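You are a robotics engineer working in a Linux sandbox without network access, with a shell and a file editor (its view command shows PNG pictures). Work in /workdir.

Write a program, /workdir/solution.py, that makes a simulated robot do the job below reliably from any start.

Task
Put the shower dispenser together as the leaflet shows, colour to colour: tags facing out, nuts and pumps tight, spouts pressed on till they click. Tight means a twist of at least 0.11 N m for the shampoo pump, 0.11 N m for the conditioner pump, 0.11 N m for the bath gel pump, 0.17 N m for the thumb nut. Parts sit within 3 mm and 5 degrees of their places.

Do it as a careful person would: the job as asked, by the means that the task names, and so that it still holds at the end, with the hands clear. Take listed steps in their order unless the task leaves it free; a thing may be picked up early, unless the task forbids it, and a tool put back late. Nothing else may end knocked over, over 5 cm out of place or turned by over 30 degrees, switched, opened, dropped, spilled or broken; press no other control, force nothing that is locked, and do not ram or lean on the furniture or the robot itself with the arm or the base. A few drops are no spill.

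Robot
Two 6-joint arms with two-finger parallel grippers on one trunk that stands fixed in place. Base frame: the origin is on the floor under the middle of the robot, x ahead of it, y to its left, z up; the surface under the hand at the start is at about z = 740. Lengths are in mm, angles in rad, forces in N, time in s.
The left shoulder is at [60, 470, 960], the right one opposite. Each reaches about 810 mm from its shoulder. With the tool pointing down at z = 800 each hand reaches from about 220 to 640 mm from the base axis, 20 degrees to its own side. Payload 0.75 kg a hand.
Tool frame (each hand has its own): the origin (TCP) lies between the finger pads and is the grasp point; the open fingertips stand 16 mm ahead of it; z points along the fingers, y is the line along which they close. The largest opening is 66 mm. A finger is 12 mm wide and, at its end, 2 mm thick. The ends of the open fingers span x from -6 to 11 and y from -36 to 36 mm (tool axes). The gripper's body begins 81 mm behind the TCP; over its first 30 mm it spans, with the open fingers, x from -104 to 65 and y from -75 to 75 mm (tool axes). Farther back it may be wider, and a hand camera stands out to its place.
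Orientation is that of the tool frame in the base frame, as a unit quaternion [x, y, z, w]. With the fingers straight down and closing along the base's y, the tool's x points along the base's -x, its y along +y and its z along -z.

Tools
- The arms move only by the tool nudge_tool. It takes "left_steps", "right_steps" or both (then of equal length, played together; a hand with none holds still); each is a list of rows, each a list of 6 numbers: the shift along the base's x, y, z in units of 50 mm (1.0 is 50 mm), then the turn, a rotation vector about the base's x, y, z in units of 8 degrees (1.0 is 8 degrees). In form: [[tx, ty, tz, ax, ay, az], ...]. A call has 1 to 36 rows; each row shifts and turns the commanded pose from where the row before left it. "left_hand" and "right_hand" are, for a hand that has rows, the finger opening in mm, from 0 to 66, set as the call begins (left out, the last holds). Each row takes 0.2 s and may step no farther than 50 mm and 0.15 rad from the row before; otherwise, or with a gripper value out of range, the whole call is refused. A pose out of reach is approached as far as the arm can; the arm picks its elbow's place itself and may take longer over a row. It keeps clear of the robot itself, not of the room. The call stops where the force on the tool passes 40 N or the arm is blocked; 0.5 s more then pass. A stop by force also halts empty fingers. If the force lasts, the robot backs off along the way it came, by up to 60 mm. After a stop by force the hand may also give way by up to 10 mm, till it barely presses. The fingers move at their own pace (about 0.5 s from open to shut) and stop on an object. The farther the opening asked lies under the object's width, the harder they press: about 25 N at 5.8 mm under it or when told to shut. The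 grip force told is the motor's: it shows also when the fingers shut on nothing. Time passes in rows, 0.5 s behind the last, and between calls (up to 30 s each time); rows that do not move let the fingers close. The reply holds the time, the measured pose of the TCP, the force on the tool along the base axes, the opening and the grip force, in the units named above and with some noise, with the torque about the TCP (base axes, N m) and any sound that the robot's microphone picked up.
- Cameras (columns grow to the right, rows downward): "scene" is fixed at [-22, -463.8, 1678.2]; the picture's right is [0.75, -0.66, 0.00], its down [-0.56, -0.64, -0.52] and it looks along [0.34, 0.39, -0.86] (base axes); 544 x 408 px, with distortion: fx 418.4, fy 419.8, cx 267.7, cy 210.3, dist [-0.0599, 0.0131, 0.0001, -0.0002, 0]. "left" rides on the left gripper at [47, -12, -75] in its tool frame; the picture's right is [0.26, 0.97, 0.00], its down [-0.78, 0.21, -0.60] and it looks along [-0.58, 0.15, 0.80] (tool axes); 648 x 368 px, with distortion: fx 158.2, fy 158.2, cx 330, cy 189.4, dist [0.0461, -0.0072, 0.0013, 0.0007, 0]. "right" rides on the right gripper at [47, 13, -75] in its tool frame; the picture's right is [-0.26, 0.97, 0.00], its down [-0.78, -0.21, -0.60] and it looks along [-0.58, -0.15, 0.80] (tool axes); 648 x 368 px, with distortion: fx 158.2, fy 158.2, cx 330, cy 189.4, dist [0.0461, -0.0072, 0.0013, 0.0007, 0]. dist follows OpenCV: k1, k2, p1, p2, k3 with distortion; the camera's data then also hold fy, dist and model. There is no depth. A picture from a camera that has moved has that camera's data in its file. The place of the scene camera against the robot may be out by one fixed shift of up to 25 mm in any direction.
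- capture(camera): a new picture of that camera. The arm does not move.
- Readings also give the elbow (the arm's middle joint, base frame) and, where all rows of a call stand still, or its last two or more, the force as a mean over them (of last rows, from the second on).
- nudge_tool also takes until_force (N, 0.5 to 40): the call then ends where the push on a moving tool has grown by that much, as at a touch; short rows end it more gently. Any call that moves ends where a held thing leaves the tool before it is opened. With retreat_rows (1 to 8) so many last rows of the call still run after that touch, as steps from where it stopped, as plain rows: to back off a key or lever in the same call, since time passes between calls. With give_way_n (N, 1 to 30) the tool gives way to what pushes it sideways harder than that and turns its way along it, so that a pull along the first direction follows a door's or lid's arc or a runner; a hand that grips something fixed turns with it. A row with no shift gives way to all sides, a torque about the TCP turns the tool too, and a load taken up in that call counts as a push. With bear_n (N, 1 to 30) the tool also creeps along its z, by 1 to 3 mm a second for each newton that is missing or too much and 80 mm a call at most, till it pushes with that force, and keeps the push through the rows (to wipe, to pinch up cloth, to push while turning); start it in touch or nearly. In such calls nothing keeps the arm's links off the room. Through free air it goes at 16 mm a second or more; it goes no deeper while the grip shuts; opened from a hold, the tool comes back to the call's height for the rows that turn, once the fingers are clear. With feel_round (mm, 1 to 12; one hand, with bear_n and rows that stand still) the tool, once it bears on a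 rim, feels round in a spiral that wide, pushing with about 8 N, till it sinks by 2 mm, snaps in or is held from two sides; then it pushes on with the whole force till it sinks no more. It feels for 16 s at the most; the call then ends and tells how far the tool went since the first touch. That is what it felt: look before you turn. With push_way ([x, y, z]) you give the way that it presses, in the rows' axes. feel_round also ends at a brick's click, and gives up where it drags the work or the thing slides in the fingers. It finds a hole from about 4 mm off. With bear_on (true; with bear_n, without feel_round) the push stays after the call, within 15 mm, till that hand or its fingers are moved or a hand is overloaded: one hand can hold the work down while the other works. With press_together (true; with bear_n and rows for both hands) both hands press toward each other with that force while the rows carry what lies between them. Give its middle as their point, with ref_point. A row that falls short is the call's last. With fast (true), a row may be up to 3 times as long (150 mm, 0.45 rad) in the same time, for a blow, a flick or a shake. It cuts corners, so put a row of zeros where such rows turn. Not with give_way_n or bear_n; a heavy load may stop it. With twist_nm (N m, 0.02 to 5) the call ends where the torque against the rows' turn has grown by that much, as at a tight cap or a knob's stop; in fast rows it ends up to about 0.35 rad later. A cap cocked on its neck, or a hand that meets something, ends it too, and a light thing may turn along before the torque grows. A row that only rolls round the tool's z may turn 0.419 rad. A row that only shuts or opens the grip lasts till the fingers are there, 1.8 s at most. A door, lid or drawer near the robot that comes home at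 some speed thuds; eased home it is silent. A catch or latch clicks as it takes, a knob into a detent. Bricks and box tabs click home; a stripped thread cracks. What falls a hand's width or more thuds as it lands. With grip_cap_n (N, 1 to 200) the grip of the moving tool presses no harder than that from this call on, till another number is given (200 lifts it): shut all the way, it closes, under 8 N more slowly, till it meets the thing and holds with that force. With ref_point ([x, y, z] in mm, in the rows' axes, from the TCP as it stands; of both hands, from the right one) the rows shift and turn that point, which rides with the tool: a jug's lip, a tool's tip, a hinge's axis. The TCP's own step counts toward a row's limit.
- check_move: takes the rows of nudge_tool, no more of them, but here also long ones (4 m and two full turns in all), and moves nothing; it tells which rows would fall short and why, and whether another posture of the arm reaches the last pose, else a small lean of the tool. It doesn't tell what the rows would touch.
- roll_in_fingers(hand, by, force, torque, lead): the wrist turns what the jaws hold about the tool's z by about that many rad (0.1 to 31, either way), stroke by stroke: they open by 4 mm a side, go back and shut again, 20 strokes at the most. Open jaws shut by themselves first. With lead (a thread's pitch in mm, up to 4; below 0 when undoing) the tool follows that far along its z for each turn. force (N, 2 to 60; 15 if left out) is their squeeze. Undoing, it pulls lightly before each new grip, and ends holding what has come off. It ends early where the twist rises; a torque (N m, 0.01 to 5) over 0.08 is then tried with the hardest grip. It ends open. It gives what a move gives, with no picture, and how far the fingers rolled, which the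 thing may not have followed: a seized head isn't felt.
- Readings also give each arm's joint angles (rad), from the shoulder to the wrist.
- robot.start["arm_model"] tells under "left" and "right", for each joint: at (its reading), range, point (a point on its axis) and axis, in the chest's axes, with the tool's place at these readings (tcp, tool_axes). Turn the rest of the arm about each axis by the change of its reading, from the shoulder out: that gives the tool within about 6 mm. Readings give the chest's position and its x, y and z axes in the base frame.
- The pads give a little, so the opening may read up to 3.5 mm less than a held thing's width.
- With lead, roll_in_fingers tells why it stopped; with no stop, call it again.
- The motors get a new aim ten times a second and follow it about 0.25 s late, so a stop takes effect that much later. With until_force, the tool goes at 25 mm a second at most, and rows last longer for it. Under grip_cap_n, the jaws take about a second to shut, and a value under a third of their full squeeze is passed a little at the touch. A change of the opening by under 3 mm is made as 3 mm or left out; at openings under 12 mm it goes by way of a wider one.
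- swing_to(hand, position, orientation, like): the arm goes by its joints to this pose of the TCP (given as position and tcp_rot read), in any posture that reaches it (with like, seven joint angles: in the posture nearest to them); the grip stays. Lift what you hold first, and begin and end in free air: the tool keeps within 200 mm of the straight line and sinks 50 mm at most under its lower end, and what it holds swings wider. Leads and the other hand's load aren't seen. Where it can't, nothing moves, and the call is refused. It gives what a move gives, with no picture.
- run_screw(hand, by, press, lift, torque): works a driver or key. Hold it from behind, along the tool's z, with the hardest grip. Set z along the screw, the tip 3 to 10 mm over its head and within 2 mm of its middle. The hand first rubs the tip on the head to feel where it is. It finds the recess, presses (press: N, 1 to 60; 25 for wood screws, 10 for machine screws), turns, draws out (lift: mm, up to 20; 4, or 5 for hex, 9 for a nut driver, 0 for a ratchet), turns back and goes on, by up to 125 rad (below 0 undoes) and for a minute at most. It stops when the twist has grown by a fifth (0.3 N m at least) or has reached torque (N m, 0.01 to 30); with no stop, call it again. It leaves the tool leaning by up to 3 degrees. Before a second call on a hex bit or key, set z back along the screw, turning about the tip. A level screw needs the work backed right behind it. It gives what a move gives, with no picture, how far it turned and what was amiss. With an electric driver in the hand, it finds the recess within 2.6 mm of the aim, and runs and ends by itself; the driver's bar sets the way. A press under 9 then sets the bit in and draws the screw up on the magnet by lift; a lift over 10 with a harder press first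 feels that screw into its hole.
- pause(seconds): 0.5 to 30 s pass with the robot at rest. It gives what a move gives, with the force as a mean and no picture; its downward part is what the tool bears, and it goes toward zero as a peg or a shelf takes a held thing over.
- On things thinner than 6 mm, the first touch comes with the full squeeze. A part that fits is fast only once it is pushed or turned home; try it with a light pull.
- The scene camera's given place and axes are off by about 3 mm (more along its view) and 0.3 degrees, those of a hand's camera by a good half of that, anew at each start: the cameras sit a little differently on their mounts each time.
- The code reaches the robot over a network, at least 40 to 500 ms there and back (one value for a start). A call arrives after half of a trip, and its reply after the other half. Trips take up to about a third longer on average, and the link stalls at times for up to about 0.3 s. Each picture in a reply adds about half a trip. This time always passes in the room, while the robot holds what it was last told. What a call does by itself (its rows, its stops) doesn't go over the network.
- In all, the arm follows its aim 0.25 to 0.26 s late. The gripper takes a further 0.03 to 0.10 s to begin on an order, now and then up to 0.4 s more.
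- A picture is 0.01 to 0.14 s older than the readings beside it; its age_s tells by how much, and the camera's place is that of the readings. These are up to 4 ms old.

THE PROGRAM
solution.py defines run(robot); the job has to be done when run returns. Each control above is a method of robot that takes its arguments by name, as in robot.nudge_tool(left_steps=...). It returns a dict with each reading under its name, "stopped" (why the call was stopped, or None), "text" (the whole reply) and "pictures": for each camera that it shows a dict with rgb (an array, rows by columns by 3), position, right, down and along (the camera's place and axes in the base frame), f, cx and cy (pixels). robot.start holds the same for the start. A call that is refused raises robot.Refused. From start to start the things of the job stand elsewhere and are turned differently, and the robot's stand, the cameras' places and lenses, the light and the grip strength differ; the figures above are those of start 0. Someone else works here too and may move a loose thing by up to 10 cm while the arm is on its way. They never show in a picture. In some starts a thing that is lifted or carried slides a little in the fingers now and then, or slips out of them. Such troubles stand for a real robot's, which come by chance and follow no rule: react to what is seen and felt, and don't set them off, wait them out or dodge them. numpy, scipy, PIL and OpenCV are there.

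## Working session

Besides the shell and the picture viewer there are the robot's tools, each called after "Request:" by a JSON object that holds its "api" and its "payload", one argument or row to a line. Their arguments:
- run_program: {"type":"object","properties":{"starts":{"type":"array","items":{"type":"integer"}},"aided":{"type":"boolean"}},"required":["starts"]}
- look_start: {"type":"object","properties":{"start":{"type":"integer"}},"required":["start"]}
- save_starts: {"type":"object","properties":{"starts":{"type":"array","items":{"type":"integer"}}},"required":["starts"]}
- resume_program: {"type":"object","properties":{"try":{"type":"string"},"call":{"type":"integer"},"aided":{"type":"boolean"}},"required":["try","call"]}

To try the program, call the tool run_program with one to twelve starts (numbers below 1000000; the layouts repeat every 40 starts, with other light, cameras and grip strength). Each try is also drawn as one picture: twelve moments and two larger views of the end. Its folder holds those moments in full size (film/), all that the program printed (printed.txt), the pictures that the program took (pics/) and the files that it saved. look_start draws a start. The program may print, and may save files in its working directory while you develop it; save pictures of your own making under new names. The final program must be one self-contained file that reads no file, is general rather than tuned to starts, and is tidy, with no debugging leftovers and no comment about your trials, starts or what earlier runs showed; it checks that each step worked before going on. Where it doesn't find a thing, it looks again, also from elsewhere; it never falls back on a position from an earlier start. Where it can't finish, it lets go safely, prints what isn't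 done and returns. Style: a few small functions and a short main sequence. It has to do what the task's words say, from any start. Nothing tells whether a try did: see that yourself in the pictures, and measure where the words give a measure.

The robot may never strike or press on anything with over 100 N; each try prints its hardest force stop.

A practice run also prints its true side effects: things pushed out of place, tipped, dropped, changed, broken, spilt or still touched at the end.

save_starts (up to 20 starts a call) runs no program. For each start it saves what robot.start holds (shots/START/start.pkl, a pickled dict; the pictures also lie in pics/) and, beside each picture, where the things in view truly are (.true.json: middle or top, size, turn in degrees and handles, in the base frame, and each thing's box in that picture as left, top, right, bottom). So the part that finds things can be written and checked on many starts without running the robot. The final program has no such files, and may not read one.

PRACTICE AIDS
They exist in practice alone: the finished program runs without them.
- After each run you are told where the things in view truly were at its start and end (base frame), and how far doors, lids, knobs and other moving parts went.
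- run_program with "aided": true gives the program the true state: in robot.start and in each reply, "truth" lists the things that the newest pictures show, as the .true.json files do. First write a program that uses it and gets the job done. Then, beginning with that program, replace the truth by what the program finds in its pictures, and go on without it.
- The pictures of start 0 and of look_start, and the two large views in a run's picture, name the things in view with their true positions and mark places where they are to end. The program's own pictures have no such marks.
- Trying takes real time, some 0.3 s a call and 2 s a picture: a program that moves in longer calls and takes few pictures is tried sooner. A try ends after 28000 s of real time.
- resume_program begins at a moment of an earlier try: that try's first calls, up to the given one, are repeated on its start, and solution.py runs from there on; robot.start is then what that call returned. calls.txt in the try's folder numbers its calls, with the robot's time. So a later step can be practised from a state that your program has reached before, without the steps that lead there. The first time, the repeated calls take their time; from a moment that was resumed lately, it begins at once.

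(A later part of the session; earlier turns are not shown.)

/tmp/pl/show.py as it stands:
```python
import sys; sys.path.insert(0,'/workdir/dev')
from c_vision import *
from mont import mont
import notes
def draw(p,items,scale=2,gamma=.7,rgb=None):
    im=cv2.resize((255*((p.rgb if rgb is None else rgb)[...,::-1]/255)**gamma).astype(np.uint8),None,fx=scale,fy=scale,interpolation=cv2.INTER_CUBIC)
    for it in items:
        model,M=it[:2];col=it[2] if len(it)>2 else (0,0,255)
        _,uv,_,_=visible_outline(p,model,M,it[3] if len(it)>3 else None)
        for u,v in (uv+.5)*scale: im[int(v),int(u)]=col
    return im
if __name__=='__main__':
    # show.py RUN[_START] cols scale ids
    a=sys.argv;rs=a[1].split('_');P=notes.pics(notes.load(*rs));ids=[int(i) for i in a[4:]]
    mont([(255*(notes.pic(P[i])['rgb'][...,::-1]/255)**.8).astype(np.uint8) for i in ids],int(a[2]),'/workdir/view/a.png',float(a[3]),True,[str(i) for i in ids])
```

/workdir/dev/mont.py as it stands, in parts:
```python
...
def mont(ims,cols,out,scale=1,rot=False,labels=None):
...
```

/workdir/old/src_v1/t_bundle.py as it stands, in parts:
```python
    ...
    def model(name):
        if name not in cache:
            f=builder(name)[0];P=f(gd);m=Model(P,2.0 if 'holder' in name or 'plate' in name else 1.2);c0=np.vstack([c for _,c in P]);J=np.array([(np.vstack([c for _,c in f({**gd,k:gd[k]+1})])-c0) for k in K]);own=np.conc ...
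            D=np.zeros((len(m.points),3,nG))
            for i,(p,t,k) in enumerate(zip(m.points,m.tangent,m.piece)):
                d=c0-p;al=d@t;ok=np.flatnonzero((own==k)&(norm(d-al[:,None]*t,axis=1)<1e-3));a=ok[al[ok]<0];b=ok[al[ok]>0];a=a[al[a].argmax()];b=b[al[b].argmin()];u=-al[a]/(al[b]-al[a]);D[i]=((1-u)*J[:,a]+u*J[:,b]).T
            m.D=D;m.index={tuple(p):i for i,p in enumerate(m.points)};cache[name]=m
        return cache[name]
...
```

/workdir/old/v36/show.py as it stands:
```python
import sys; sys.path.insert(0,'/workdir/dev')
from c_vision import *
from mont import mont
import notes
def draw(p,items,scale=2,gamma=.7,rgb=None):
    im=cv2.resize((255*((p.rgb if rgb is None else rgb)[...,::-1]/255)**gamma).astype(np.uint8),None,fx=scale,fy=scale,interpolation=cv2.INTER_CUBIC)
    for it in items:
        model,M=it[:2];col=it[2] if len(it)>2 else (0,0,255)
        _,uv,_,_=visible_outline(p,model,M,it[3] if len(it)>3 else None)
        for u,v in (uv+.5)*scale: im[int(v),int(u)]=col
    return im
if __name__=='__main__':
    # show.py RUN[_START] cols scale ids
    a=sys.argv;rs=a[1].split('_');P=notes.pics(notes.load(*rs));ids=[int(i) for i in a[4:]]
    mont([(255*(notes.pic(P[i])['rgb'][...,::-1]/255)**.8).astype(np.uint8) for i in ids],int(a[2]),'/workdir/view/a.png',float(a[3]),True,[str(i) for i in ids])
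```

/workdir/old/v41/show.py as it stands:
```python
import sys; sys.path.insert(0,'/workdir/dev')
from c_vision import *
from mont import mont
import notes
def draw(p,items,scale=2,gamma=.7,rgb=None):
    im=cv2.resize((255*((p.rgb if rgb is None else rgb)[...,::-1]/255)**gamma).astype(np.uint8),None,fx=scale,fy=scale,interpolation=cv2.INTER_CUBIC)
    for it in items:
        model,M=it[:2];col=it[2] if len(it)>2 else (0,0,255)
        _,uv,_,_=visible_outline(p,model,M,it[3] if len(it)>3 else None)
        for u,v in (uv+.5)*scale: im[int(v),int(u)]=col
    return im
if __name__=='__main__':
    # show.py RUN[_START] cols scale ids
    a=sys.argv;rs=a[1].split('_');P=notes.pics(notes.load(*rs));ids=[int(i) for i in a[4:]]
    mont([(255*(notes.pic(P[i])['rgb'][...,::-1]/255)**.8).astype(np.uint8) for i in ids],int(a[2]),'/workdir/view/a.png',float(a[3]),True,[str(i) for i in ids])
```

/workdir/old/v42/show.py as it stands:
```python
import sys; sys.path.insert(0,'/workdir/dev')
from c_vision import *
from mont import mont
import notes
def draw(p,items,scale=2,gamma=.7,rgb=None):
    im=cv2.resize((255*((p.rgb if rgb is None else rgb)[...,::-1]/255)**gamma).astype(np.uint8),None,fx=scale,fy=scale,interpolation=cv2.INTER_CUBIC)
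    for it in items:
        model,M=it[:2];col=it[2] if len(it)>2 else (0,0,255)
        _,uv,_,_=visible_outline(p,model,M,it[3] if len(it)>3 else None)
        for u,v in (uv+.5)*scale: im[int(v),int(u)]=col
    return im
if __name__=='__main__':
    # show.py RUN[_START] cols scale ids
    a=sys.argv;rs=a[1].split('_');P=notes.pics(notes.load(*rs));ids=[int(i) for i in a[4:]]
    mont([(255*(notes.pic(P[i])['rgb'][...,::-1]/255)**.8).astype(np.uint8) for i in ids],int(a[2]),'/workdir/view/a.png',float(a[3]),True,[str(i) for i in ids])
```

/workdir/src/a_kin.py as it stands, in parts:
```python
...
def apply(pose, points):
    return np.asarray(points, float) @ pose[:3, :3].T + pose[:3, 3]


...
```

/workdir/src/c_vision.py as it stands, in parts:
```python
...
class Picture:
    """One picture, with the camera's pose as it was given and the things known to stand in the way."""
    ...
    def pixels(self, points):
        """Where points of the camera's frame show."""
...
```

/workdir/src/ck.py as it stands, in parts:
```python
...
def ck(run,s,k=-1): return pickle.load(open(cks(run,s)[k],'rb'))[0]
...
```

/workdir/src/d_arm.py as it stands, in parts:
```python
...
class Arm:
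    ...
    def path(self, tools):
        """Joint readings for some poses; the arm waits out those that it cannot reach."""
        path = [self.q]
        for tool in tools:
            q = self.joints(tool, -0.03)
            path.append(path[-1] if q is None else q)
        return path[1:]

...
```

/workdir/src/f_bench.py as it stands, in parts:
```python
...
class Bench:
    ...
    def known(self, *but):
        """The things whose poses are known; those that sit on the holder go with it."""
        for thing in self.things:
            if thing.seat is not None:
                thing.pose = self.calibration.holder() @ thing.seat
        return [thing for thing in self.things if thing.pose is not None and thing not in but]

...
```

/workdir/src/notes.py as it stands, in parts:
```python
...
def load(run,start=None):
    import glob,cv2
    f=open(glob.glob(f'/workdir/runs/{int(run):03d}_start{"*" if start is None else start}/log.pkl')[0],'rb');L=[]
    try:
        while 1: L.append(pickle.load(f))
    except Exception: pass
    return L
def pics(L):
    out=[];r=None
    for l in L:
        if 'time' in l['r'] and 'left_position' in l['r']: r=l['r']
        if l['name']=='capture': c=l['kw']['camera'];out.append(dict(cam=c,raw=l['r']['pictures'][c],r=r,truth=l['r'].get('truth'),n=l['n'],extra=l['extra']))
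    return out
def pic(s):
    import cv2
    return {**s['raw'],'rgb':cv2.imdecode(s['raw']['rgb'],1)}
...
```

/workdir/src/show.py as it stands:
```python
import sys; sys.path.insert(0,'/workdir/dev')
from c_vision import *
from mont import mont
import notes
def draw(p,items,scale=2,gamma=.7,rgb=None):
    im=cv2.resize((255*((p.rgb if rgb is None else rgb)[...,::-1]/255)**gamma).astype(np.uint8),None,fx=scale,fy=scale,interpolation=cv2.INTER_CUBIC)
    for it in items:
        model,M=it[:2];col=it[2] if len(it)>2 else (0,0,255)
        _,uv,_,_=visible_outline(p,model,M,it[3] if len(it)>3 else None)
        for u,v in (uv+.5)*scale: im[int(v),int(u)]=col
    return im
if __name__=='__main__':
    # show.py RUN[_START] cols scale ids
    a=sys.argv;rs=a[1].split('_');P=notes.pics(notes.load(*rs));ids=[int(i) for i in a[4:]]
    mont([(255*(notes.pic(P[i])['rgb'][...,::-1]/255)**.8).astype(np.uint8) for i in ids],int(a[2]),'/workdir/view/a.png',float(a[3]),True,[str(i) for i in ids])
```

Request:
{"api": "run_program", "payload": {
  "starts": [46,41,44,47,50,51,53,59,65,71],
  "aided": true
}}

```text
start 46: the program ran to its end; ended at 1280 s after 732 calls; force stops 0; side effects: none; picture: runs/043_start46/film.png
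truly, at the start (base frame, mm): dispenser holder middle [489.0, -42.0, 809.0], turned -82.0 degrees; shampoo refill middle [544.0, 252.0, 809.0], turned 44.0 degrees; shampoo tag middle [439.0, 319.0, 762.0], turned -97.0 degrees; conditioner refill middle [582.0, 372.0, 809.0], turned 53.0 degrees; conditioner tag middle [418.0, 164.0, 762.0], turned -97.0 degrees; bath gel refill middle [461.0, 468.0, 809.0], turned -77.0 degrees; bath gel tag middle [429.0, 241.0, 762.0], turned -97.0 degrees; lock plate middle [347.0, 250.0, 755.0], turned -88.0 degrees; shampoo pump middle [614.0, -318.0, 751.0], turned -37.0 degrees; shampoo spout middle [383.0, -452.0, 750.0], turned 57.0 degrees; conditioner pump middle [280.0, -107.0, 749.0], turned 83.0 degrees; conditioner spout middle [297.0, -305.0, 750.0], turned 13.0 degrees; bath gel pump middle [355.0, -314.0, 751.0], turned 45.0 degrees; bath gel spout middle [557.0, -455.0, 750.0], turned 80.0 degrees; thumb nut middle [363.0, -248.0, 746.0], turned -57.0 degrees; thumb nut middle [699.0, -221.0, 746.0], turned -105.0 degrees
truly, at the end (base frame, mm): dispenser holder middle [427.0, -64.0, 809.0], turned -54.0 degrees; shampoo refill middle [387.0, 0.0, 817.0], turned 35.0 degrees; shampoo tag middle [346.0, -31.0, 765.0], turned -54.0 degrees; conditioner refill middle [432.0, -61.0, 817.0], turned 35.0 degrees; conditioner tag middle [391.0, -91.0, 765.0], turned -54.0 degrees; bath gel refill middle [476.0, -121.0, 817.0], turned -55.0 degrees; bath gel tag middle [434.0, -152.0, 765.0], turned -53.0 degrees; lock plate middle [430.0, -60.0, 864.0], turned 126.0 degrees; shampoo pump middle [387.0, 0.0, 835.0], turned 40.0 degrees; shampoo spout middle [377.0, -7.0, 908.0], turned -54.0 degrees; conditioner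 pump middle [432.0, -61.0, 835.0], turned 168.0 degrees; conditioner spout middle [420.0, -67.0, 908.0], turned -61.0 degrees; bath gel pump middle [476.0, -121.0, 835.0], turned 135.0 degrees; bath gel spout middle [466.0, -129.0, 908.0], turned -52.0 degrees; thumb nut middle [356.0, 43.0, 873.0], turned 47.0 degrees; thumb nut middle [507.0, -164.0, 873.0], turned -70.0 degrees

start 41: the program ran to its end; ended at 696 s after 338 calls; force stops 0; side effects: none; picture: runs/043_start41/film.png
truly, at the start (base frame, mm): dispenser holder middle [409.0, -52.0, 809.0], turned 91.0 degrees; shampoo refill middle [347.0, 502.0, 809.0], turned 121.0 degrees; shampoo tag middle [367.0, 375.0, 762.0], turned -114.0 degrees; conditioner refill middle [447.0, 453.0, 809.0], turned 122.0 degrees; conditioner tag middle [302.0, 233.0, 762.0], turned -114.0 degrees; bath gel refill middle [537.0, 80.0, 809.0], turned -111.0 degrees; bath gel tag middle [335.0, 304.0, 762.0], turned -114.0 degrees; lock plate middle [206.0, 250.0, 755.0], turned -94.0 degrees; shampoo pump middle [365.0, -290.0, 753.0], turned -87.0 degrees; shampoo spout middle [488.0, -385.0, 750.0], turned 0.0 degrees; conditioner pump middle [223.0, -276.0, 760.0], turned -46.0 degrees; conditioner spout middle [230.0, -455.0, 750.0], turned 180.0 degrees; bath gel pump middle [223.0, -216.0, 751.0], turned 155.0 degrees; bath gel spout middle [548.0, -204.0, 750.0], turned -53.0 degrees; thumb nut middle [211.0, -296.0, 746.0], turned -77.0 degrees; thumb nut middle [310.0, -415.0, 746.0], turned -83.0 degrees
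truly, at the end (base frame, mm): dispenser holder middle [341.0, 9.0, 809.0], turned 97.0 degrees; shampoo refill middle [345.0, -67.0, 817.0], turned 96.0 degrees; shampoo tag middle [396.0, -60.0, 765.0], turned 97.0 degrees; conditioner refill middle [336.0, 8.0, 817.0], turned 7.0 degrees; conditioner tag middle [387.0, 14.0, 765.0], turned 96.0 degrees; bath gel refill middle [328.0, 82.0, 817.0], turned -174.0 degrees; bath gel tag middle [379.0, 88.0, 765.0], turned 97.0 degrees; lock plate middle [337.0, 8.0, 864.0], turned -83.0 degrees; shampoo pump middle [365.0, -290.0, 753.0], turned -87.0 degrees; shampoo spout middle [488.0, -385.0, 750.0], turned 0.0 degrees; conditioner pump middle [223.0, -276.0, 760.0], turned -46.0 degrees; conditioner spout middle [230.0, -455.0, 750.0], turned 180.0 degrees; bath gel pump middle [223.0, -216.0, 751.0], turned 155.0 degrees; bath gel spout middle [548.0, -204.0, 750.0], turned -53.0 degrees; thumb nut middle [211.0, -296.0, 746.0], turned -77.0 degrees; thumb nut middle [351.0, -119.0, 873.0], turned -28.0 degrees
Stopped: no hand can move the thumb nut. Not done: thumb nut, shampoo pump, conditioner pump, bath gel pump, shampoo spout, conditioner spout, bath gel spout

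start 44: the program ran to its end; ended at 1600 s after 794 calls; force stops 0; side effects: none; picture: runs/043_start44/film.png
truly, at the start (base frame, mm): dispenser holder middle [432.0, 88.0, 809.0], turned -91.0 degrees; shampoo refill middle [621.0, 317.0, 809.0], turned -97.0 degrees; shampoo tag middle [457.0, 495.0, 762.0], turned -104.0 degrees; conditioner refill middle [314.0, 86.0, 809.0], turned 107.0 degrees; conditioner tag middle [418.0, 344.0, 762.0], turned -104.0 degrees; bath gel refill middle [529.0, 469.0, 809.0], turned -180.0 degrees; bath gel tag middle [437.0, 419.0, 762.0], turned -104.0 degrees; lock plate middle [326.0, 403.0, 755.0], turned -90.0 degrees; shampoo pump middle [634.0, 112.0, 751.0], turned -61.0 degrees; shampoo spout middle [415.0, -359.0, 750.0], turned -119.0 degrees; conditioner pump middle [554.0, -25.0, 751.0], turned 173.0 degrees; conditioner spout middle [340.0, -339.0, 750.0], turned 137.0 degrees; bath gel pump middle [349.0, -232.0, 760.0], turned -98.0 degrees; bath gel spout middle [403.0, -254.0, 750.0], turned 25.0 degrees; thumb nut middle [434.0, -139.0, 746.0], turned -93.0 degrees; thumb nut middle [351.0, -95.0, 746.0], turned 170.0 degrees
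truly, at the end (base frame, mm): dispenser holder middle [437.0, 90.0, 809.0], turned -93.0 degrees; shampoo refill middle [445.0, 164.0, 817.0], turned 176.0 degrees; shampoo tag middle [395.0, 166.0, 765.0], turned -93.0 degrees; conditioner refill middle [442.0, 90.0, 817.0], turned 87.0 degrees; conditioner tag middle [391.0, 92.0, 765.0], turned -93.0 degrees; bath gel refill middle [438.0, 15.0, 817.0], turned 87.0 degrees; bath gel tag middle [387.0, 17.0, 765.0], turned -93.0 degrees; lock plate middle [442.0, 90.0, 864.0], turned -93.0 degrees; shampoo pump middle [445.0, 164.0, 835.0], turned 73.0 degrees; shampoo spout middle [432.0, 164.0, 908.0], turned -90.0 degrees; conditioner pump middle [442.0, 90.0, 835.0], turned 117.0 degrees; conditioner spout middle [429.0, 91.0, 908.0], turned -95.0 degrees; bath gel pump middle [438.0, 15.0, 835.0], turned -62.0 degrees; bath gel spout middle [425.0, 15.0, 908.0], turned -90.0 degrees; thumb nut middle [448.0, 218.0, 873.0], turned -56.0 degrees; thumb nut middle [435.0, -38.0, 873.0], turned 111.0 degrees

start 47: the program ran to its end; ended at 1474 s after 710 calls; force stops 0; side effects: none; picture: runs/043_start47/film.png
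truly, at the start (base frame, mm): dispenser holder middle [393.0, -50.0, 809.0], turned -90.0 degrees; shampoo refill middle [492.0, 239.0, 809.0], turned 2.0 degrees; shampoo tag middle [346.0, 303.0, 762.0], turned -92.0 degrees; conditioner refill middle [583.0, 114.0, 809.0], turned -8.0 degrees; conditioner tag middle [341.0, 147.0, 762.0], turned -92.0 degrees; bath gel refill middle [482.0, 421.0, 809.0], turned -121.0 degrees; bath gel tag middle [343.0, 225.0, 762.0], turned -92.0 degrees; lock plate middle [265.0, 220.0, 755.0], turned -89.0 degrees; shampoo pump middle [486.0, 7.0, 751.0], turned 15.0 degrees; shampoo spout middle [273.0, -321.0, 750.0], turned -21.0 degrees; conditioner pump middle [587.0, -414.0, 751.0], turned 126.0 degrees; conditioner spout middle [246.0, -247.0, 750.0], turned -161.0 degrees; bath gel pump middle [584.0, -165.0, 751.0], turned 3.0 degrees; bath gel spout middle [282.0, -479.0, 750.0], turned -67.0 degrees; thumb nut middle [223.0, -25.0, 746.0], turned -168.0 degrees; thumb nut middle [303.0, -189.0, 746.0], turned 85.0 degrees
truly, at the end (base frame, mm): dispenser holder middle [379.0, -49.0, 809.0], turned -84.0 degrees; shampoo refill middle [377.0, 27.0, 817.0], turned -84.0 degrees; shampoo tag middle [326.0, 20.0, 765.0], turned -84.0 degrees; conditioner refill middle [384.0, -49.0, 817.0], turned -86.0 degrees; conditioner tag middle [334.0, -53.0, 765.0], turned -84.0 degrees; bath gel refill middle [392.0, -123.0, 817.0], turned -86.0 degrees; bath gel tag middle [341.0, -129.0, 765.0], turned -84.0 degrees; lock plate middle [383.0, -49.0, 864.0], turned 96.0 degrees; shampoo pump middle [377.0, 27.0, 835.0], turned 100.0 degrees; shampoo spout middle [364.0, 25.0, 908.0], turned -83.0 degrees; conditioner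 pump middle [384.0, -49.0, 835.0], turned -140.0 degrees; conditioner spout middle [371.0, -50.0, 908.0], turned -83.0 degrees; bath gel pump middle [392.0, -123.0, 835.0], turned -100.0 degrees; bath gel spout middle [379.0, -124.0, 908.0], turned -85.0 degrees; thumb nut middle [397.0, -176.0, 873.0], turned 31.0 degrees; thumb nut middle [371.0, 79.0, 873.0], turned 149.0 degrees

start 50: the program ran to its end; ended at 1510 s after 672 calls; force stops 0; side effects: none; picture: runs/043_start50/film.png
truly, at the start (base frame, mm): dispenser holder middle [383.0, 18.0, 809.0], turned -87.0 degrees; shampoo refill middle [473.0, 230.0, 809.0], turned 138.0 degrees; shampoo tag middle [389.0, 451.0, 762.0], turned -100.0 degrees; conditioner refill middle [466.0, 348.0, 809.0], turned 146.0 degrees; conditioner tag middle [361.0, 298.0, 762.0], turned -100.0 degrees; bath gel refill middle [646.0, 404.0, 809.0], turned -157.0 degrees; bath gel tag middle [375.0, 375.0, 762.0], turned -100.0 degrees; lock plate middle [268.0, 324.0, 755.0], turned -94.0 degrees; shampoo pump middle [510.0, 20.0, 751.0], turned -162.0 degrees; shampoo spout middle [490.0, -137.0, 750.0], turned 20.0 degrees; conditioner pump middle [593.0, 32.0, 751.0], turned -48.0 degrees; conditioner spout middle [244.0, -80.0, 750.0], turned 21.0 degrees; bath gel pump middle [429.0, -398.0, 751.0], turned 31.0 degrees; bath gel spout middle [568.0, -36.0, 750.0], turned -58.0 degrees; thumb nut middle [494.0, -34.0, 746.0], turned 157.0 degrees; thumb nut middle [356.0, -200.0, 746.0], turned 161.0 degrees
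truly, at the end (base frame, mm): dispenser holder middle [381.0, 19.0, 809.0], turned -86.0 degrees; shampoo refill middle [380.0, 94.0, 817.0], turned 93.0 degrees; shampoo tag middle [330.0, 91.0, 765.0], turned -87.0 degrees; conditioner refill middle [386.0, 19.0, 817.0], turned 92.0 degrees; conditioner tag middle [334.0, 17.0, 765.0], turned -87.0 degrees; bath gel refill middle [390.0, -55.0, 817.0], turned 92.0 degrees; bath gel tag middle [340.0, -59.0, 765.0], turned -86.0 degrees; lock plate middle [386.0, 19.0, 864.0], turned 94.0 degrees; shampoo pump middle [380.0, 94.0, 835.0], turned 78.0 degrees; shampoo spout middle [367.0, 94.0, 908.0], turned -90.0 degrees; conditioner pump middle [386.0, 19.0, 835.0], turned 69.0 degrees; conditioner spout middle [373.0, 18.0, 908.0], turned -85.0 degrees; bath gel pump middle [390.0, -55.0, 835.0], turned 50.0 degrees; bath gel spout middle [378.0, -56.0, 908.0], turned -87.0 degrees; thumb nut middle [377.0, 147.0, 873.0], turned -138.0 degrees; thumb nut middle [394.0, -108.0, 873.0], turned 168.0 degrees

start 51: the program ran to its end; ended at 706 s after 395 calls; force stops 0; side effects: none; picture: runs/043_start51/film.png
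truly, at the start (base frame, mm): dispenser holder middle [443.0, 100.0, 809.0], turned -90.0 degrees; shampoo refill middle [558.0, 410.0, 809.0], turned 127.0 degrees; shampoo tag middle [418.0, 477.0, 762.0], turned -91.0 degrees; conditioner refill middle [611.0, 200.0, 809.0], turned 1.0 degrees; conditioner tag middle [414.0, 321.0, 762.0], turned -91.0 degrees; bath gel refill middle [555.0, 310.0, 809.0], turned 138.0 degrees; bath gel tag middle [416.0, 399.0, 762.0], turned -91.0 degrees; lock plate middle [332.0, 361.0, 755.0], turned -96.0 degrees; shampoo pump middle [617.0, 5.0, 751.0], turned 139.0 degrees; shampoo spout middle [286.0, -48.0, 750.0], turned -5.0 degrees; conditioner pump middle [629.0, 130.0, 751.0], turned -17.0 degrees; conditioner spout middle [452.0, -330.0, 750.0], turned -171.0 degrees; bath gel pump middle [358.0, -189.0, 751.0], turned 121.0 degrees; bath gel spout middle [388.0, -316.0, 750.0], turned -49.0 degrees; thumb nut middle [319.0, -264.0, 746.0], turned -130.0 degrees; thumb nut middle [543.0, 11.0, 746.0], turned -31.0 degrees
truly, at the end (base frame, mm): dispenser holder middle [415.0, 49.0, 809.0], turned -87.0 degrees; shampoo refill middle [416.0, 124.0, 817.0], turned 2.0 degrees; shampoo tag middle [365.0, 122.0, 765.0], turned -88.0 degrees; conditioner refill middle [420.0, 49.0, 817.0], turned -87.0 degrees; conditioner tag middle [369.0, 47.0, 765.0], turned -88.0 degrees; bath gel refill middle [423.0, -25.0, 817.0], turned 3.0 degrees; bath gel tag middle [372.0, -29.0, 765.0], turned -87.0 degrees; lock plate middle [421.0, 48.0, 864.0], turned -88.0 degrees; shampoo pump middle [617.0, 5.0, 751.0], turned 140.0 degrees; shampoo spout middle [286.0, -48.0, 750.0], turned -5.0 degrees; conditioner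 pump middle [629.0, 130.0, 751.0], turned -17.0 degrees; conditioner spout middle [452.0, -330.0, 750.0], turned -171.0 degrees; bath gel pump middle [358.0, -189.0, 751.0], turned 121.0 degrees; bath gel spout middle [388.0, -316.0, 750.0], turned -49.0 degrees; thumb nut middle [426.0, -79.0, 873.0], turned -136.0 degrees; thumb nut middle [421.0, 183.0, 879.0], turned -57.0 degrees
Stopped: no hand can move the thumb nut. Not done: thumb nut, shampoo pump, conditioner pump, bath gel pump, shampoo spout, conditioner spout, bath gel spout

start 53: the program ran to its end; ended at 1596 s after 832 calls; force stops 0; side effects: dp head green on the floor; picture: runs/043_start53/film.png
truly, at the start (base frame, mm): dispenser holder middle [517.0, 114.0, 809.0], turned 176.0 degrees; shampoo refill middle [566.0, 486.0, 809.0], turned 110.0 degrees; shampoo tag middle [408.0, 496.0, 762.0], turned -89.0 degrees; conditioner refill middle [506.0, 323.0, 809.0], turned -115.0 degrees; conditioner tag middle [410.0, 340.0, 762.0], turned -89.0 degrees; bath gel refill middle [429.0, 575.0, 809.0], turned 153.0 degrees; bath gel tag middle [409.0, 418.0, 762.0], turned -89.0 degrees; lock plate middle [318.0, 329.0, 755.0], turned -92.0 degrees; shampoo pump middle [621.0, -238.0, 751.0], turned 23.0 degrees; shampoo spout middle [317.0, 54.0, 750.0], turned -165.0 degrees; conditioner pump middle [325.0, -61.0, 751.0], turned -4.0 degrees; conditioner spout middle [436.0, -143.0, 750.0], turned 74.0 degrees; bath gel pump middle [568.0, -64.0, 751.0], turned 17.0 degrees; bath gel spout middle [502.0, -86.0, 750.0], turned -175.0 degrees; thumb nut middle [609.0, -95.0, 746.0], turned -128.0 degrees; thumb nut middle [404.0, -38.0, 746.0], turned -107.0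 degrees
truly, at the end (base frame, mm): dispenser holder middle [391.0, 106.0, 809.0], turned -178.0 degrees; shampoo refill middle [466.0, 103.0, 817.0], turned 92.0 degrees; shampoo tag middle [465.0, 154.0, 765.0], turned -178.0 degrees; conditioner refill middle [392.0, 101.0, 817.0], turned -87.0 degrees; conditioner tag middle [390.0, 151.0, 765.0], turned -178.0 degrees; bath gel refill middle [316.0, 98.0, 817.0], turned 90.0 degrees; bath gel tag middle [315.0, 148.0, 765.0], turned -178.0 degrees; lock plate middle [391.0, 100.0, 864.0], turned 2.0 degrees; shampoo pump middle [466.0, 103.0, 835.0], turned 171.0 degrees; conditioner pump middle [392.0, 101.0, 835.0], turned -171.0 degrees; conditioner spout middle [433.0, -371.0, 750.0], turned -170.0 degrees; bath gel pump middle [316.0, 98.0, 835.0], turned -163.0 degrees; bath gel spout middle [502.0, -86.0, 750.0], turned -175.0 degrees; thumb nut middle [263.0, 96.0, 873.0], turned -125.0 degrees; thumb nut middle [519.0, 106.0, 873.0], turned -122.0 degrees; tag stand middle [405.0, 418.0, 747.0], turned -89.0 degrees
Stopped: the conditioner spout does not click. Not done: shampoo spout, conditioner spout, bath gel spout

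start 59: the program ran to its end; ended at 1709 s after 879 calls; force stops 0; side effects: none; picture: runs/043_start59/film.png
truly, at the start (base frame, mm): dispenser holder middle [554.0, 25.0, 809.0], turned -85.0 degrees; shampoo refill middle [605.0, 329.0, 809.0], turned -140.0 degrees; shampoo tag middle [354.0, 369.0, 762.0], turned -93.0 degrees; conditioner refill middle [427.0, 146.0, 809.0], turned 73.0 degrees; conditioner tag middle [347.0, 213.0, 762.0], turned -93.0 degrees; bath gel refill middle [447.0, 225.0, 809.0], turned 21.0 degrees; bath gel tag middle [351.0, 291.0, 762.0], turned -93.0 degrees; lock plate middle [251.0, 206.0, 755.0], turned -82.0 degrees; shampoo pump middle [400.0, 51.0, 751.0], turned 134.0 degrees; shampoo spout middle [276.0, -118.0, 750.0], turned -82.0 degrees; conditioner pump middle [250.0, -307.0, 751.0], turned 141.0 degrees; conditioner spout middle [372.0, -454.0, 750.0], turned -88.0 degrees; bath gel pump middle [322.0, -61.0, 751.0], turned -95.0 degrees; bath gel spout middle [249.0, -210.0, 750.0], turned 54.0 degrees; thumb nut middle [367.0, -275.0, 746.0], turned 104.0 degrees; thumb nut middle [453.0, 11.0, 746.0], turned 89.0 degrees
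truly, at the end (base frame, mm): dispenser holder middle [431.0, 23.0, 809.0], turned -93.0 degrees; shampoo refill middle [440.0, 98.0, 817.0], turned 176.0 degrees; shampoo tag middle [389.0, 101.0, 765.0], turned -93.0 degrees; conditioner refill middle [436.0, 23.0, 817.0], turned -92.0 degrees; conditioner tag middle [385.0, 26.0, 765.0], turned -93.0 degrees; bath gel refill middle [432.0, -52.0, 817.0], turned -5.0 degrees; bath gel tag middle [381.0, -50.0, 765.0], turned -93.0 degrees; lock plate middle [437.0, 22.0, 864.0], turned 87.0 degrees; shampoo pump middle [440.0, 98.0, 835.0], turned 84.0 degrees; shampoo spout middle [427.0, 99.0, 908.0], turned -94.0 degrees; conditioner pump middle [436.0, 23.0, 835.0], turned 99.0 degrees; conditioner spout middle [423.0, 24.0, 908.0], turned -92.0 degrees; bath gel pump middle [432.0, -52.0, 835.0], turned 90.0 degrees; bath gel spout middle [419.0, -49.0, 908.0], turned -102.0 degrees; thumb nut middle [443.0, 151.0, 873.0], turned -123.0 degrees; thumb nut middle [429.0, -105.0, 873.0], turned -159.0 degrees

start 65: the program ran to its end; ended at 1662 s after 779 calls; force stops 0; side effects: dp bottle green on the floor; picture: runs/043_start65/film.png
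truly, at the start (base frame, mm): dispenser holder middle [526.0, 16.0, 809.0], turned -90.0 degrees; shampoo refill middle [691.0, 137.0, 809.0], turned -81.0 degrees; shampoo tag middle [463.0, 367.0, 762.0], turned -91.0 degrees; conditioner refill middle [558.0, 211.0, 809.0], turned -10.0 degrees; conditioner tag middle [461.0, 211.0, 762.0], turned -91.0 degrees; bath gel refill middle [687.0, 431.0, 809.0], turned -123.0 degrees; bath gel tag middle [462.0, 289.0, 762.0], turned -91.0 degrees; lock plate middle [384.0, 329.0, 755.0], turned -86.0 degrees; shampoo pump middle [666.0, -204.0, 751.0], turned -23.0 degrees; shampoo spout middle [352.0, -130.0, 750.0], turned -72.0 degrees; conditioner pump middle [490.0, -183.0, 751.0], turned 41.0 degrees; conditioner spout middle [473.0, -264.0, 750.0], turned 39.0 degrees; bath gel pump middle [363.0, -223.0, 751.0], turned -24.0 degrees; bath gel spout middle [639.0, -71.0, 750.0], turned -13.0 degrees; thumb nut middle [486.0, -329.0, 746.0], turned -80.0 degrees; thumb nut middle [386.0, 111.0, 746.0], turned -5.0 degrees
truly, at the end (base frame, mm): dispenser holder middle [354.0, 13.0, 809.0], turned -103.0 degrees; shampoo refill middle [413.0, 451.0, 23.0], turned 150.0 degrees; shampoo tag middle [327.0, 96.0, 765.0], turned -103.0 degrees; conditioner refill middle [359.0, 11.0, 817.0], turned -103.0 degrees; conditioner tag middle [309.0, 25.0, 765.0], turned -103.0 degrees; bath gel refill middle [342.0, -61.0, 817.0], turned 167.0 degrees; bath gel tag middle [292.0, -49.0, 765.0], turned -103.0 degrees; lock plate middle [384.0, 329.0, 755.0], turned -86.0 degrees; shampoo pump middle [666.0, -204.0, 751.0], turned -23.0 degrees; shampoo spout middle [397.0, -345.0, 750.0], turned -88.0 degrees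; conditioner pump middle [435.0, -410.0, 751.0], turned -90.0 degrees; conditioner spout middle [473.0, -264.0, 750.0], turned 39.0 degrees; bath gel pump middle [363.0, -223.0, 751.0], turned -24.0 degrees; bath gel spout middle [639.0, -71.0, 750.0], turned -13.0 degrees; thumb nut middle [486.0, -329.0, 746.0], turned -80.0 degrees; thumb nut middle [531.0, 495.0, 746.0], turned 36.0 degrees
Stopped: the shampoo refill is not to be seen. Not done: shampoo refill, lock plate, thumb nut, thumb nut, shampoo pump, conditioner pump, bath gel pump, shampoo spout, conditioner spout, bath gel spout

start 71: the program ran to its end; ended at 1596 s after 806 calls; force stops 0; side effects: none; picture: runs/043_start71/film.png
truly, at the start (base frame, mm): dispenser holder middle [482.0, -2.0, 809.0], turned 7.0 degrees; shampoo refill middle [798.0, 383.0, 809.0], turned 52.0 degrees; shampoo tag middle [483.0, 349.0, 762.0], turned -89.0 degrees; conditioner refill middle [599.0, 142.0, 809.0], turned -53.0 degrees; conditioner tag middle [487.0, 193.0, 762.0], turned -89.0 degrees; bath gel refill middle [593.0, 291.0, 809.0], turned -159.0 degrees; bath gel tag middle [485.0, 271.0, 762.0], turned -89.0 degrees; lock plate middle [378.0, 320.0, 755.0], turned -81.0 degrees; shampoo pump middle [449.0, -403.0, 751.0], turned -129.0 degrees; shampoo spout middle [500.0, -172.0, 750.0], turned -123.0 degrees; conditioner pump middle [698.0, -251.0, 753.0], turned 140.0 degrees; conditioner spout middle [416.0, -293.0, 750.0], turned -86.0 degrees; bath gel pump middle [433.0, -102.0, 751.0], turned 87.0 degrees; bath gel spout middle [385.0, 141.0, 750.0], turned 107.0 degrees; thumb nut middle [383.0, -182.0, 746.0], turned 10.0 degrees; thumb nut middle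 [494.0, -281.0, 746.0], turned 149.0 degrees
truly, at the end (base frame, mm): dispenser holder middle [420.0, 61.0, 809.0], turned 15.0 degrees; shampoo refill middle [347.0, 47.0, 817.0], turned 105.0 degrees; shampoo tag middle [361.0, -3.0, 765.0], turned 15.0 degrees; conditioner refill middle [419.0, 66.0, 817.0], turned 15.0 degrees; conditioner tag middle [432.0, 17.0, 765.0], turned 15.0 degrees; bath gel refill middle [491.0, 85.0, 817.0], turned -166.0 degrees; bath gel tag middle [505.0, 36.0, 765.0], turned 15.0 degrees; lock plate middle [418.0, 66.0, 864.0], turned 15.0 degrees; shampoo pump middle [347.0, 47.0, 835.0], turned 134.0 degrees; shampoo spout middle [351.0, 34.0, 908.0], turned 15.0 degrees; conditioner pump middle [419.0, 66.0, 835.0], turned -125.0 degrees; conditioner spout middle [423.0, 54.0, 908.0], turned 16.0 degrees; bath gel pump middle [491.0, 85.0, 835.0], turned -175.0 degrees; bath gel spout middle [494.0, 73.0, 908.0], turned 14.0 degrees; thumb nut middle [543.0, 99.0, 873.0], turned -107.0 degrees; thumb nut middle [295.0, 32.0, 873.0], turned 152.0 degrees
```

```bash
cd /workdir/src; python3 sm.py 43 | awk '!s[substr($0,1,18) substr($0,length($0)-25)]++'
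```

```text
#41/1 t696 n339 stirs 2 7 missing H(-68,61;6)
     thumb nut: [325 t668 p69] no hand can move the thumb nut
     >> Stopped: no hand can move the thumb nut. Not done: thumb nut, shampoo pump, conditioner pu
#44/4 t1600 n795 stirs 15 sspout(1,-1,0;3,0) bspout(1,-0,0;3,0) H(5,2;-2)
     lock plate: [209 t370 p53]  in row 7 (left hand): the held thing left the tool
     bath gel pump: [442 t828 p82]  in row 6 (right hand): the held thing left the tool
#46/6 t1280 n733 stirs 15 cspout(-2,1,0;-7,0) H(-62,-22;28)
     conditioner tag: [137 t266 p35] the conditioner tag does not go in
#47/7 t1473 n711 stirs 7 H(-14,1;6)
     shampoo pump: [473 t985 p81] the shampoo pump is not between the fingers
#50/10 t1509 n673 stirs 5 sspout(-1,-1,0;-4,0)
     thumb nut: [240 t500 p58] the fingers did not shut as they should
#51/11 t706 n396 stirs 5 6 missing Lnut(-6,8,6;-0,90) H(-28,-51;3)
     holder: [79 t152 p27] the fingers did not shut as they should
     thumb nut: [367 t652 p72] the thumb nut is not between the fingers
     thumb nut: [378 t673 p77] the thumb nut does not sit right
#53/13 t1596 n833 stirs 23 sspout! cspout! bspout! H(-126,-8;6)
     conditioner spout: [727 t1383 p104] the conditioner spout does not go in
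     conditioner spout: [790 t1531 p108] the conditioner spout does not click
     >> Stopped: the conditioner spout does not click. Not done: shampoo spout, conditioner spout,
#59/19 t1709 n880 stirs 36 bspout(-2,-0,0;-9,0) H(-123,-2;-8)
     bath gel tag: [179 t424 p46] the bath gel tag does not go in
#65/25 t1662 n780 stirs 5 10 missing H(-172,-3;-13)
     shampoo refill: [346 t721 p98] the shampoo refill is not to be seen
     >> Stopped: the shampoo refill is not to be seen. Not done: shampoo refill, lock plate, thumb
#71/31 t1596 n807 stirs 21 H(-62,63;8)
     conditioner refill: [177 t300 p46]  in row 5 (left hand): the held thing left the tool
     thumb nut: [387 t749 p74]  in row 1 (right hand): the held thing left the tool
     thumb nut: [413 t786 p79] the thumb nut does not go in
```

```bash
cd /workdir/src; cat > nt.sh <<'E'
#!/bin/bash
# nt.sh RUN START from to [exclude]: notes between two calls
awk -v a=$3 -v b=$4 '{n=substr($1,2)+0; if(n>=a&&n<=b) print}' /workdir/runs/0$1_start$2/notes.txt | grep -v -E "\] (${5:-settle|found})" | sed -E 's/ t[0-9]+ / /; s/(\.[0-9])[0-9]( |\])/\1\2/g; s/ +/ /g; s/\[ /[/g; s/ \]/]/g; s/; the commanded.*//' | cut -c1-150
E
chmod +x nt.sh; grep -n "=====" ../runs/043_start65/notes.txt | tail -3; ./nt.sh 43 65 240 346 "settle|found|learn" | tail -22; echo; grep "=====" ../runs/043_start53/notes.txt | tail -2; ./nt.sh 43 53 53 85 "settle|found|learn|pull"
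```

```text
138:[197 t408 p47] ===== bath gel refill real 438
154:[218 t452 p51] ===== conditioner refill real 472
170:[242 t497 p55] ===== shampoo refill real 505
[241 p54] placed TRUE [0.8 0.3 0.] yaw -90 tilt 0
[242 p55] seat conditioner refill 0.9 119 [0.3 -0.4 -0.3 0.2 0.3 0.2] TRUE [0.8 0.3 0.] yaw -90 tilt 0
[242 p55] ===== shampoo refill real 505
[242 p55] chose shampoo refill left 6.6 46 [381.5 78.7 748.] 56.0 0
[244 p56] locate shampoo refill 0.8 129 [2.5 0.2 -0.2 -0.0 -0.0 1.3] TRUE [2.1 1.6 -0.6] yaw -91 tilt 0
[244 p56] chose shampoo refill left 11.4 24 [260. 105. 746.5] 48.0 0
[246 p57] locate shampoo refill 1.0 103 [0.3 -1.9 0.3 0.0 -0.1 -0.0] TRUE [0.2 1.1 -0.9] yaw -91 tilt 0
[253 p57] grasp 24 21.4 33.0 [-0.3 -0.0 -0.2 -0.2 0.1 0.4]
[255 p58] in hand shampoo refill 0.7 51 [-1.5 0.0 -0.0 0.1 -0.0 0.0]
[258 p58] set down [-0.0 0.2 -4.1 -0.0 -0.1 -0.1]
[260 p58] chose shampoo refill left 1.0 46 [381.5 78.7 748.] 0.0 0
[262 p59] locate shampoo refill 0.0 7 [-5.4 -3.2 0. 0.0 0.0 35.3] TRUE [-373.3 82.6 -781.8] yaw 24 tilt 90
[346 p98] TROUBLE the shampoo refill is not to be seen

[635 t1174 p95] ===== bath gel pump real 1032
[695 t1294 p101] ===== conditioner spout real 1134
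[53 p24] ===== holder real 117
[53 p24] remoteness 29.9 12.12
[53 p24] chose shampoo spout left 7.0 24 [238.0 385. 746.5] 16.0 0
[55 p25] locate shampoo spout 0.9 108 [0.2 -0.7 -0.4 -0.0 -0.0 -0.2] TRUE [-0. -0.6 0.4] yaw -0 tilt 0
[60 p25] grasp 24 22.0 33.0 [-0.4 1.4 1.7 -0.2 -0.0 0.2]
[62 p26] in hand shampoo spout 0.6 74 [0.9 -0.2 0. 0.3 -0.0 -1.4]
[65 p26] set down [0.2 -0.2 0.6 -0.0 0.0 -0.1]
[67 p26] drag holder left [-72.7 -20. 27.8] [-128.6 -6.1 0. 0. 0. 4.7]
[73 p27] grasp 4 2.9 33.0 [0.6 0.4 -0.1 -0.0 0.1 -0.0]
```

```bash
cd /workdir/src; export OMP_NUM_THREADS=1; cat > /tmp/w4.py <<'E'
import sys;sys.path.insert(0,'/workdir/src')
from stock import *
from show import mont
ims=[];S=(41,53,65,71,59,47)
for s in S:
    r=notes.pics(notes.load(43,s))[0];p=Picture(notes.pic(r));b=ck(43,s,0)
    g=np.stack(np.meshgrid(np.arange(1050,50,-4),np.arange(900,-900,-4),TABLE,indexing='ij'),-1)[:,:,0]
    im=cv2.remap(p.rgb[...,::-1].copy(),p.pixels(apply(inv(p.given),g)).astype(np.float32),None,cv2.INTER_LINEAR)
    P=np.vstack([apply(t.pose,t.model.corners) for t in b.known()]);P=P[P[:,2]<TABLE+20]
    cv2.polylines(im,[cv2.convexHull(np.c_[(900-P[:,1])/4,(1050-P[:,0])/4].astype(np.int32))],True,(0,255,255),1);ims.append(im)
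mont(ims,3,'/workdir/view/a.png',1,True,[str(s) for s in S])
E
python3 /tmp/w4.py
```

```text
(no output)
```

View /workdir/view/a.png

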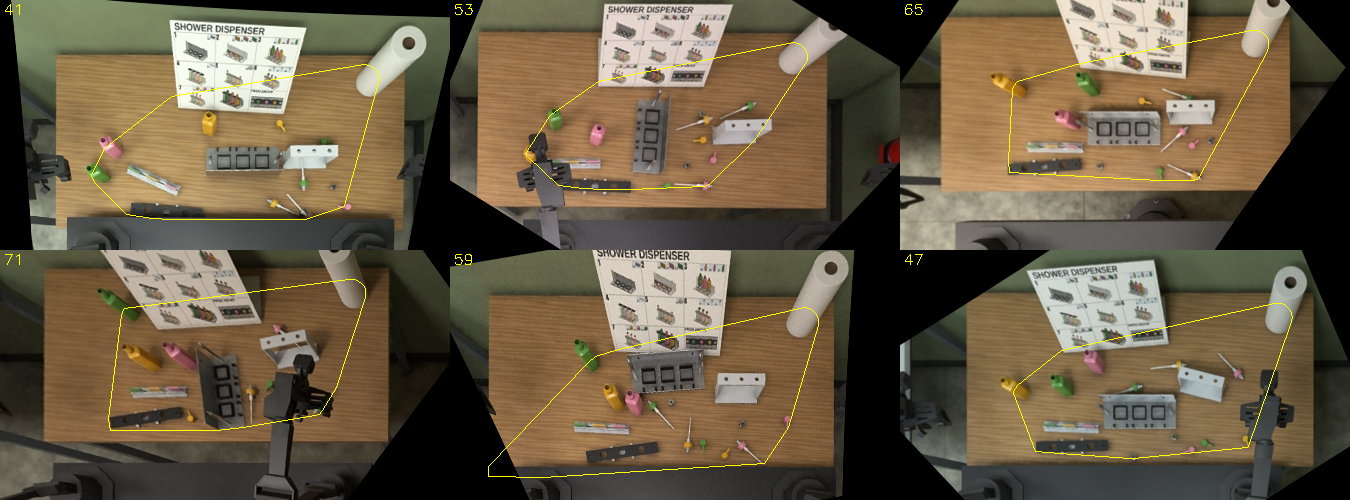

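```bash
cd /workdir/src; grep found ../runs/043_start59/notes.txt | tail -2; for s in 44 46 47 50 59 71; do echo "#$s"; awk '/===== .* spout/{f=1} f' ../runs/043_start$s/notes.txt | grep -E "chose|in hand|yaw -?[0-9.]+$|placed|hover|raked|press" | sed -E 's/^\[[0-9]+ t[0-9]+ (p[0-9]+)\]/\1/; s/(shampoo|conditioner|bath gel) spout//; s/\[ */[/g' | awk '/chose/{printf "\n%s %s L%d", $1,substr($3,1,1),$(NF-1)} /in hand/{printf " h(%.1f %d %d)", $4,$5,$NF} / yaw [-0-9.]+$/{printf " y%.0f",$NF} /raked/{printf " r"} /press/{printf " p"} /hover|placed/{printf " %s:%s",$2,$(NF-2)}'; echo; done
```

```text
[57 t92 p26] found thumb nut [0.23 0.73] [444.7   16.46 739.29   0.    -0.02  -0.  ]
[113 t279 p38] found thumb nut [0.42 0.94] [430.58  74.3  740.    -0.02   0.04  14.32]
#44

p105 r L0 h(0.7 75 0)
p107 l L0 h(0.7 77 0) h(0.6 60 0) hover:1 r h(0.4 41 0) y-0 p p p p p placed:3
p111 r L40 h(0.6 70 -13) h(0.5 56 -2) hover:-1 r r h(0.5 55 0) y-0 p p p p placed:-2
p115 r L32 h(0.6 65 0) h(0.6 67 0) hover:3 r r h(0.5 55 0) y-0 p placed:3
#46

p96 r L8 h(0.6 54 0) h(0.7 71 1) hover:1 h(0.5 50 -1) y-2 h(0.5 51 0) y-0 p placed:0
p101 r L0 h(0.6 61 2) h(0.5 50 0) hover:-5 r h(0.4 37 0) y-0 p p placed:-7
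p105 r L8 h(0.8 78 0) h(0.8 76 -1) hover:1 h(0.7 72 0) y0 p p p placed:2
#47

p99 r L24 h(0.7 58 -2) h(0.7 58 0) hover:-1 r r h(0.6 46 0) y-1 p placed:1
p103 r L8 h(0.8 62 1) h(0.7 51 1) hover:2 h(0.5 35 1) y2 h(0.5 34 0) y0 p p p p p placed:1
p108 r L8 h(0.8 82 0) h(0.6 66 -1) hover:-1 h(0.4 47 0) y0 p p placed:-1
#50

p97 r L24 h(0.8 68 -8) h(0.7 59 0) hover:-3 h(0.6 52 0) y0 p p placed:-4
p101 r L8 h(0.6 57 -3) h(0.6 61 2) hover:1 h(0.5 46 0) y0 p placed:1
p105 r L32
p108 r L8 h(0.8 77 0) h(0.6 58 -1) hover:-0 h(0.5 52 0) y-0 p p p placed:-1
#59

p116 l L16 h(0.3 32 4) h(0.5 49 5) hover:-1 h(0.5 48 0) y-0 p placed:-1
p120 r L32 h(0.7 54 0) h(0.6 48 0) hover:-1 h(0.5 41 0) y-0 p p p placed:1
p124 r L8 h(0.5 47 0) h(0.6 58 4) hover:-1 h(0.5 49 -3) y-3 h(0.5 43 0) y0 p p p placed:-9
#71

p105 r L24 h(0.7 75 0) h(0.7 78 -1) hover:0 r r h(0.6 65 0) y-0 p p placed:1
p109 r L32 h(0.7 53 1) h(0.7 56 0) hover:-1 r r h(0.4 36 1) y-0 p p placed:0
p113 l L40 h(0.7 80 1) h(0.5 61 1) hover:0 h(0.5 55 0) y0 p p p placed:-1
```

```bash
cd /workdir/src; export OMP_NUM_THREADS=1; cat > /tmp/w5.py <<'E'
import sys;sys.path.insert(0,'/workdir/src')
from stock import *
from show import mont
ims=[];labs=[]
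for s,ids in((46,(103,104,105)),(59,(126,127,128,129)),(50,(100,101)),(44,(111,)),(71,(113,117))):
    P=notes.pics(notes.load(43,s))
    for i in ids: ims.append((255*(notes.pic(P[i])['rgb'][110:270,250:410,::-1]/255)**.8).astype(np.uint8));labs.append(f'{s}:{i}')
mont(ims,6,'/workdir/view/a.png',1.6,True,labs)
E
python3 /tmp/w5.py; ./nt.sh 43 59 850 900 "found|learn" | tail -14
```

```text
[857 p125] grasp 24 22.7 28.2 [0.0 -0.5 -0.1 -0.0 -0.4 -0.5]
[859 p126] in hand bath gel spout 0.4 47 [-0.2 0.1 0.0 0.1 -0.0 0.9]
[861 p127] in hand bath gel spout 0.6 58 [-0.0 -0.0 0.0 0.7 -0.0 4.8]
[861 p127] hover TRUE [-0.6 0.7 -0.2] yaw -1 tilt 2
[866 p127] settle 3 [-0.4 1.7 0.1 0.5 0.3 0.3]
[869 p127] sink [2.0 -0.3 1.7 0.1 -0.7 -0.2]
[870 p128] in hand bath gel spout 0.5 49 [-0.5 0.0 -0.0 -0.5 0.0 -3.6]
[870 p128] yaw -3.40
[872 p129] in hand bath gel spout 0.4 43 [0. 0.0 -0.0 -0.0 0.0 -0.2]
[872 p129] yaw 0.20
[873 p129] press 9 [-0.1 -1.3 -0.2 -0.8 -0.5 -0.4] [-0.5, 0.1, 14.0] 
[874 p129] press 13 [-2.3 -1.5 -1.0 -0.6 -0.0 -0.2] [2.8, 4.4, 9.1] 
[875 p129] press 17 [-2.3 -1.1 -5.2 -1.1 0.5 -0.0] [-5.8, -5.0, 14.3] snap
[878 p129] placed TRUE [-2.5 -0.2 0.] yaw -9 tilt 0
```

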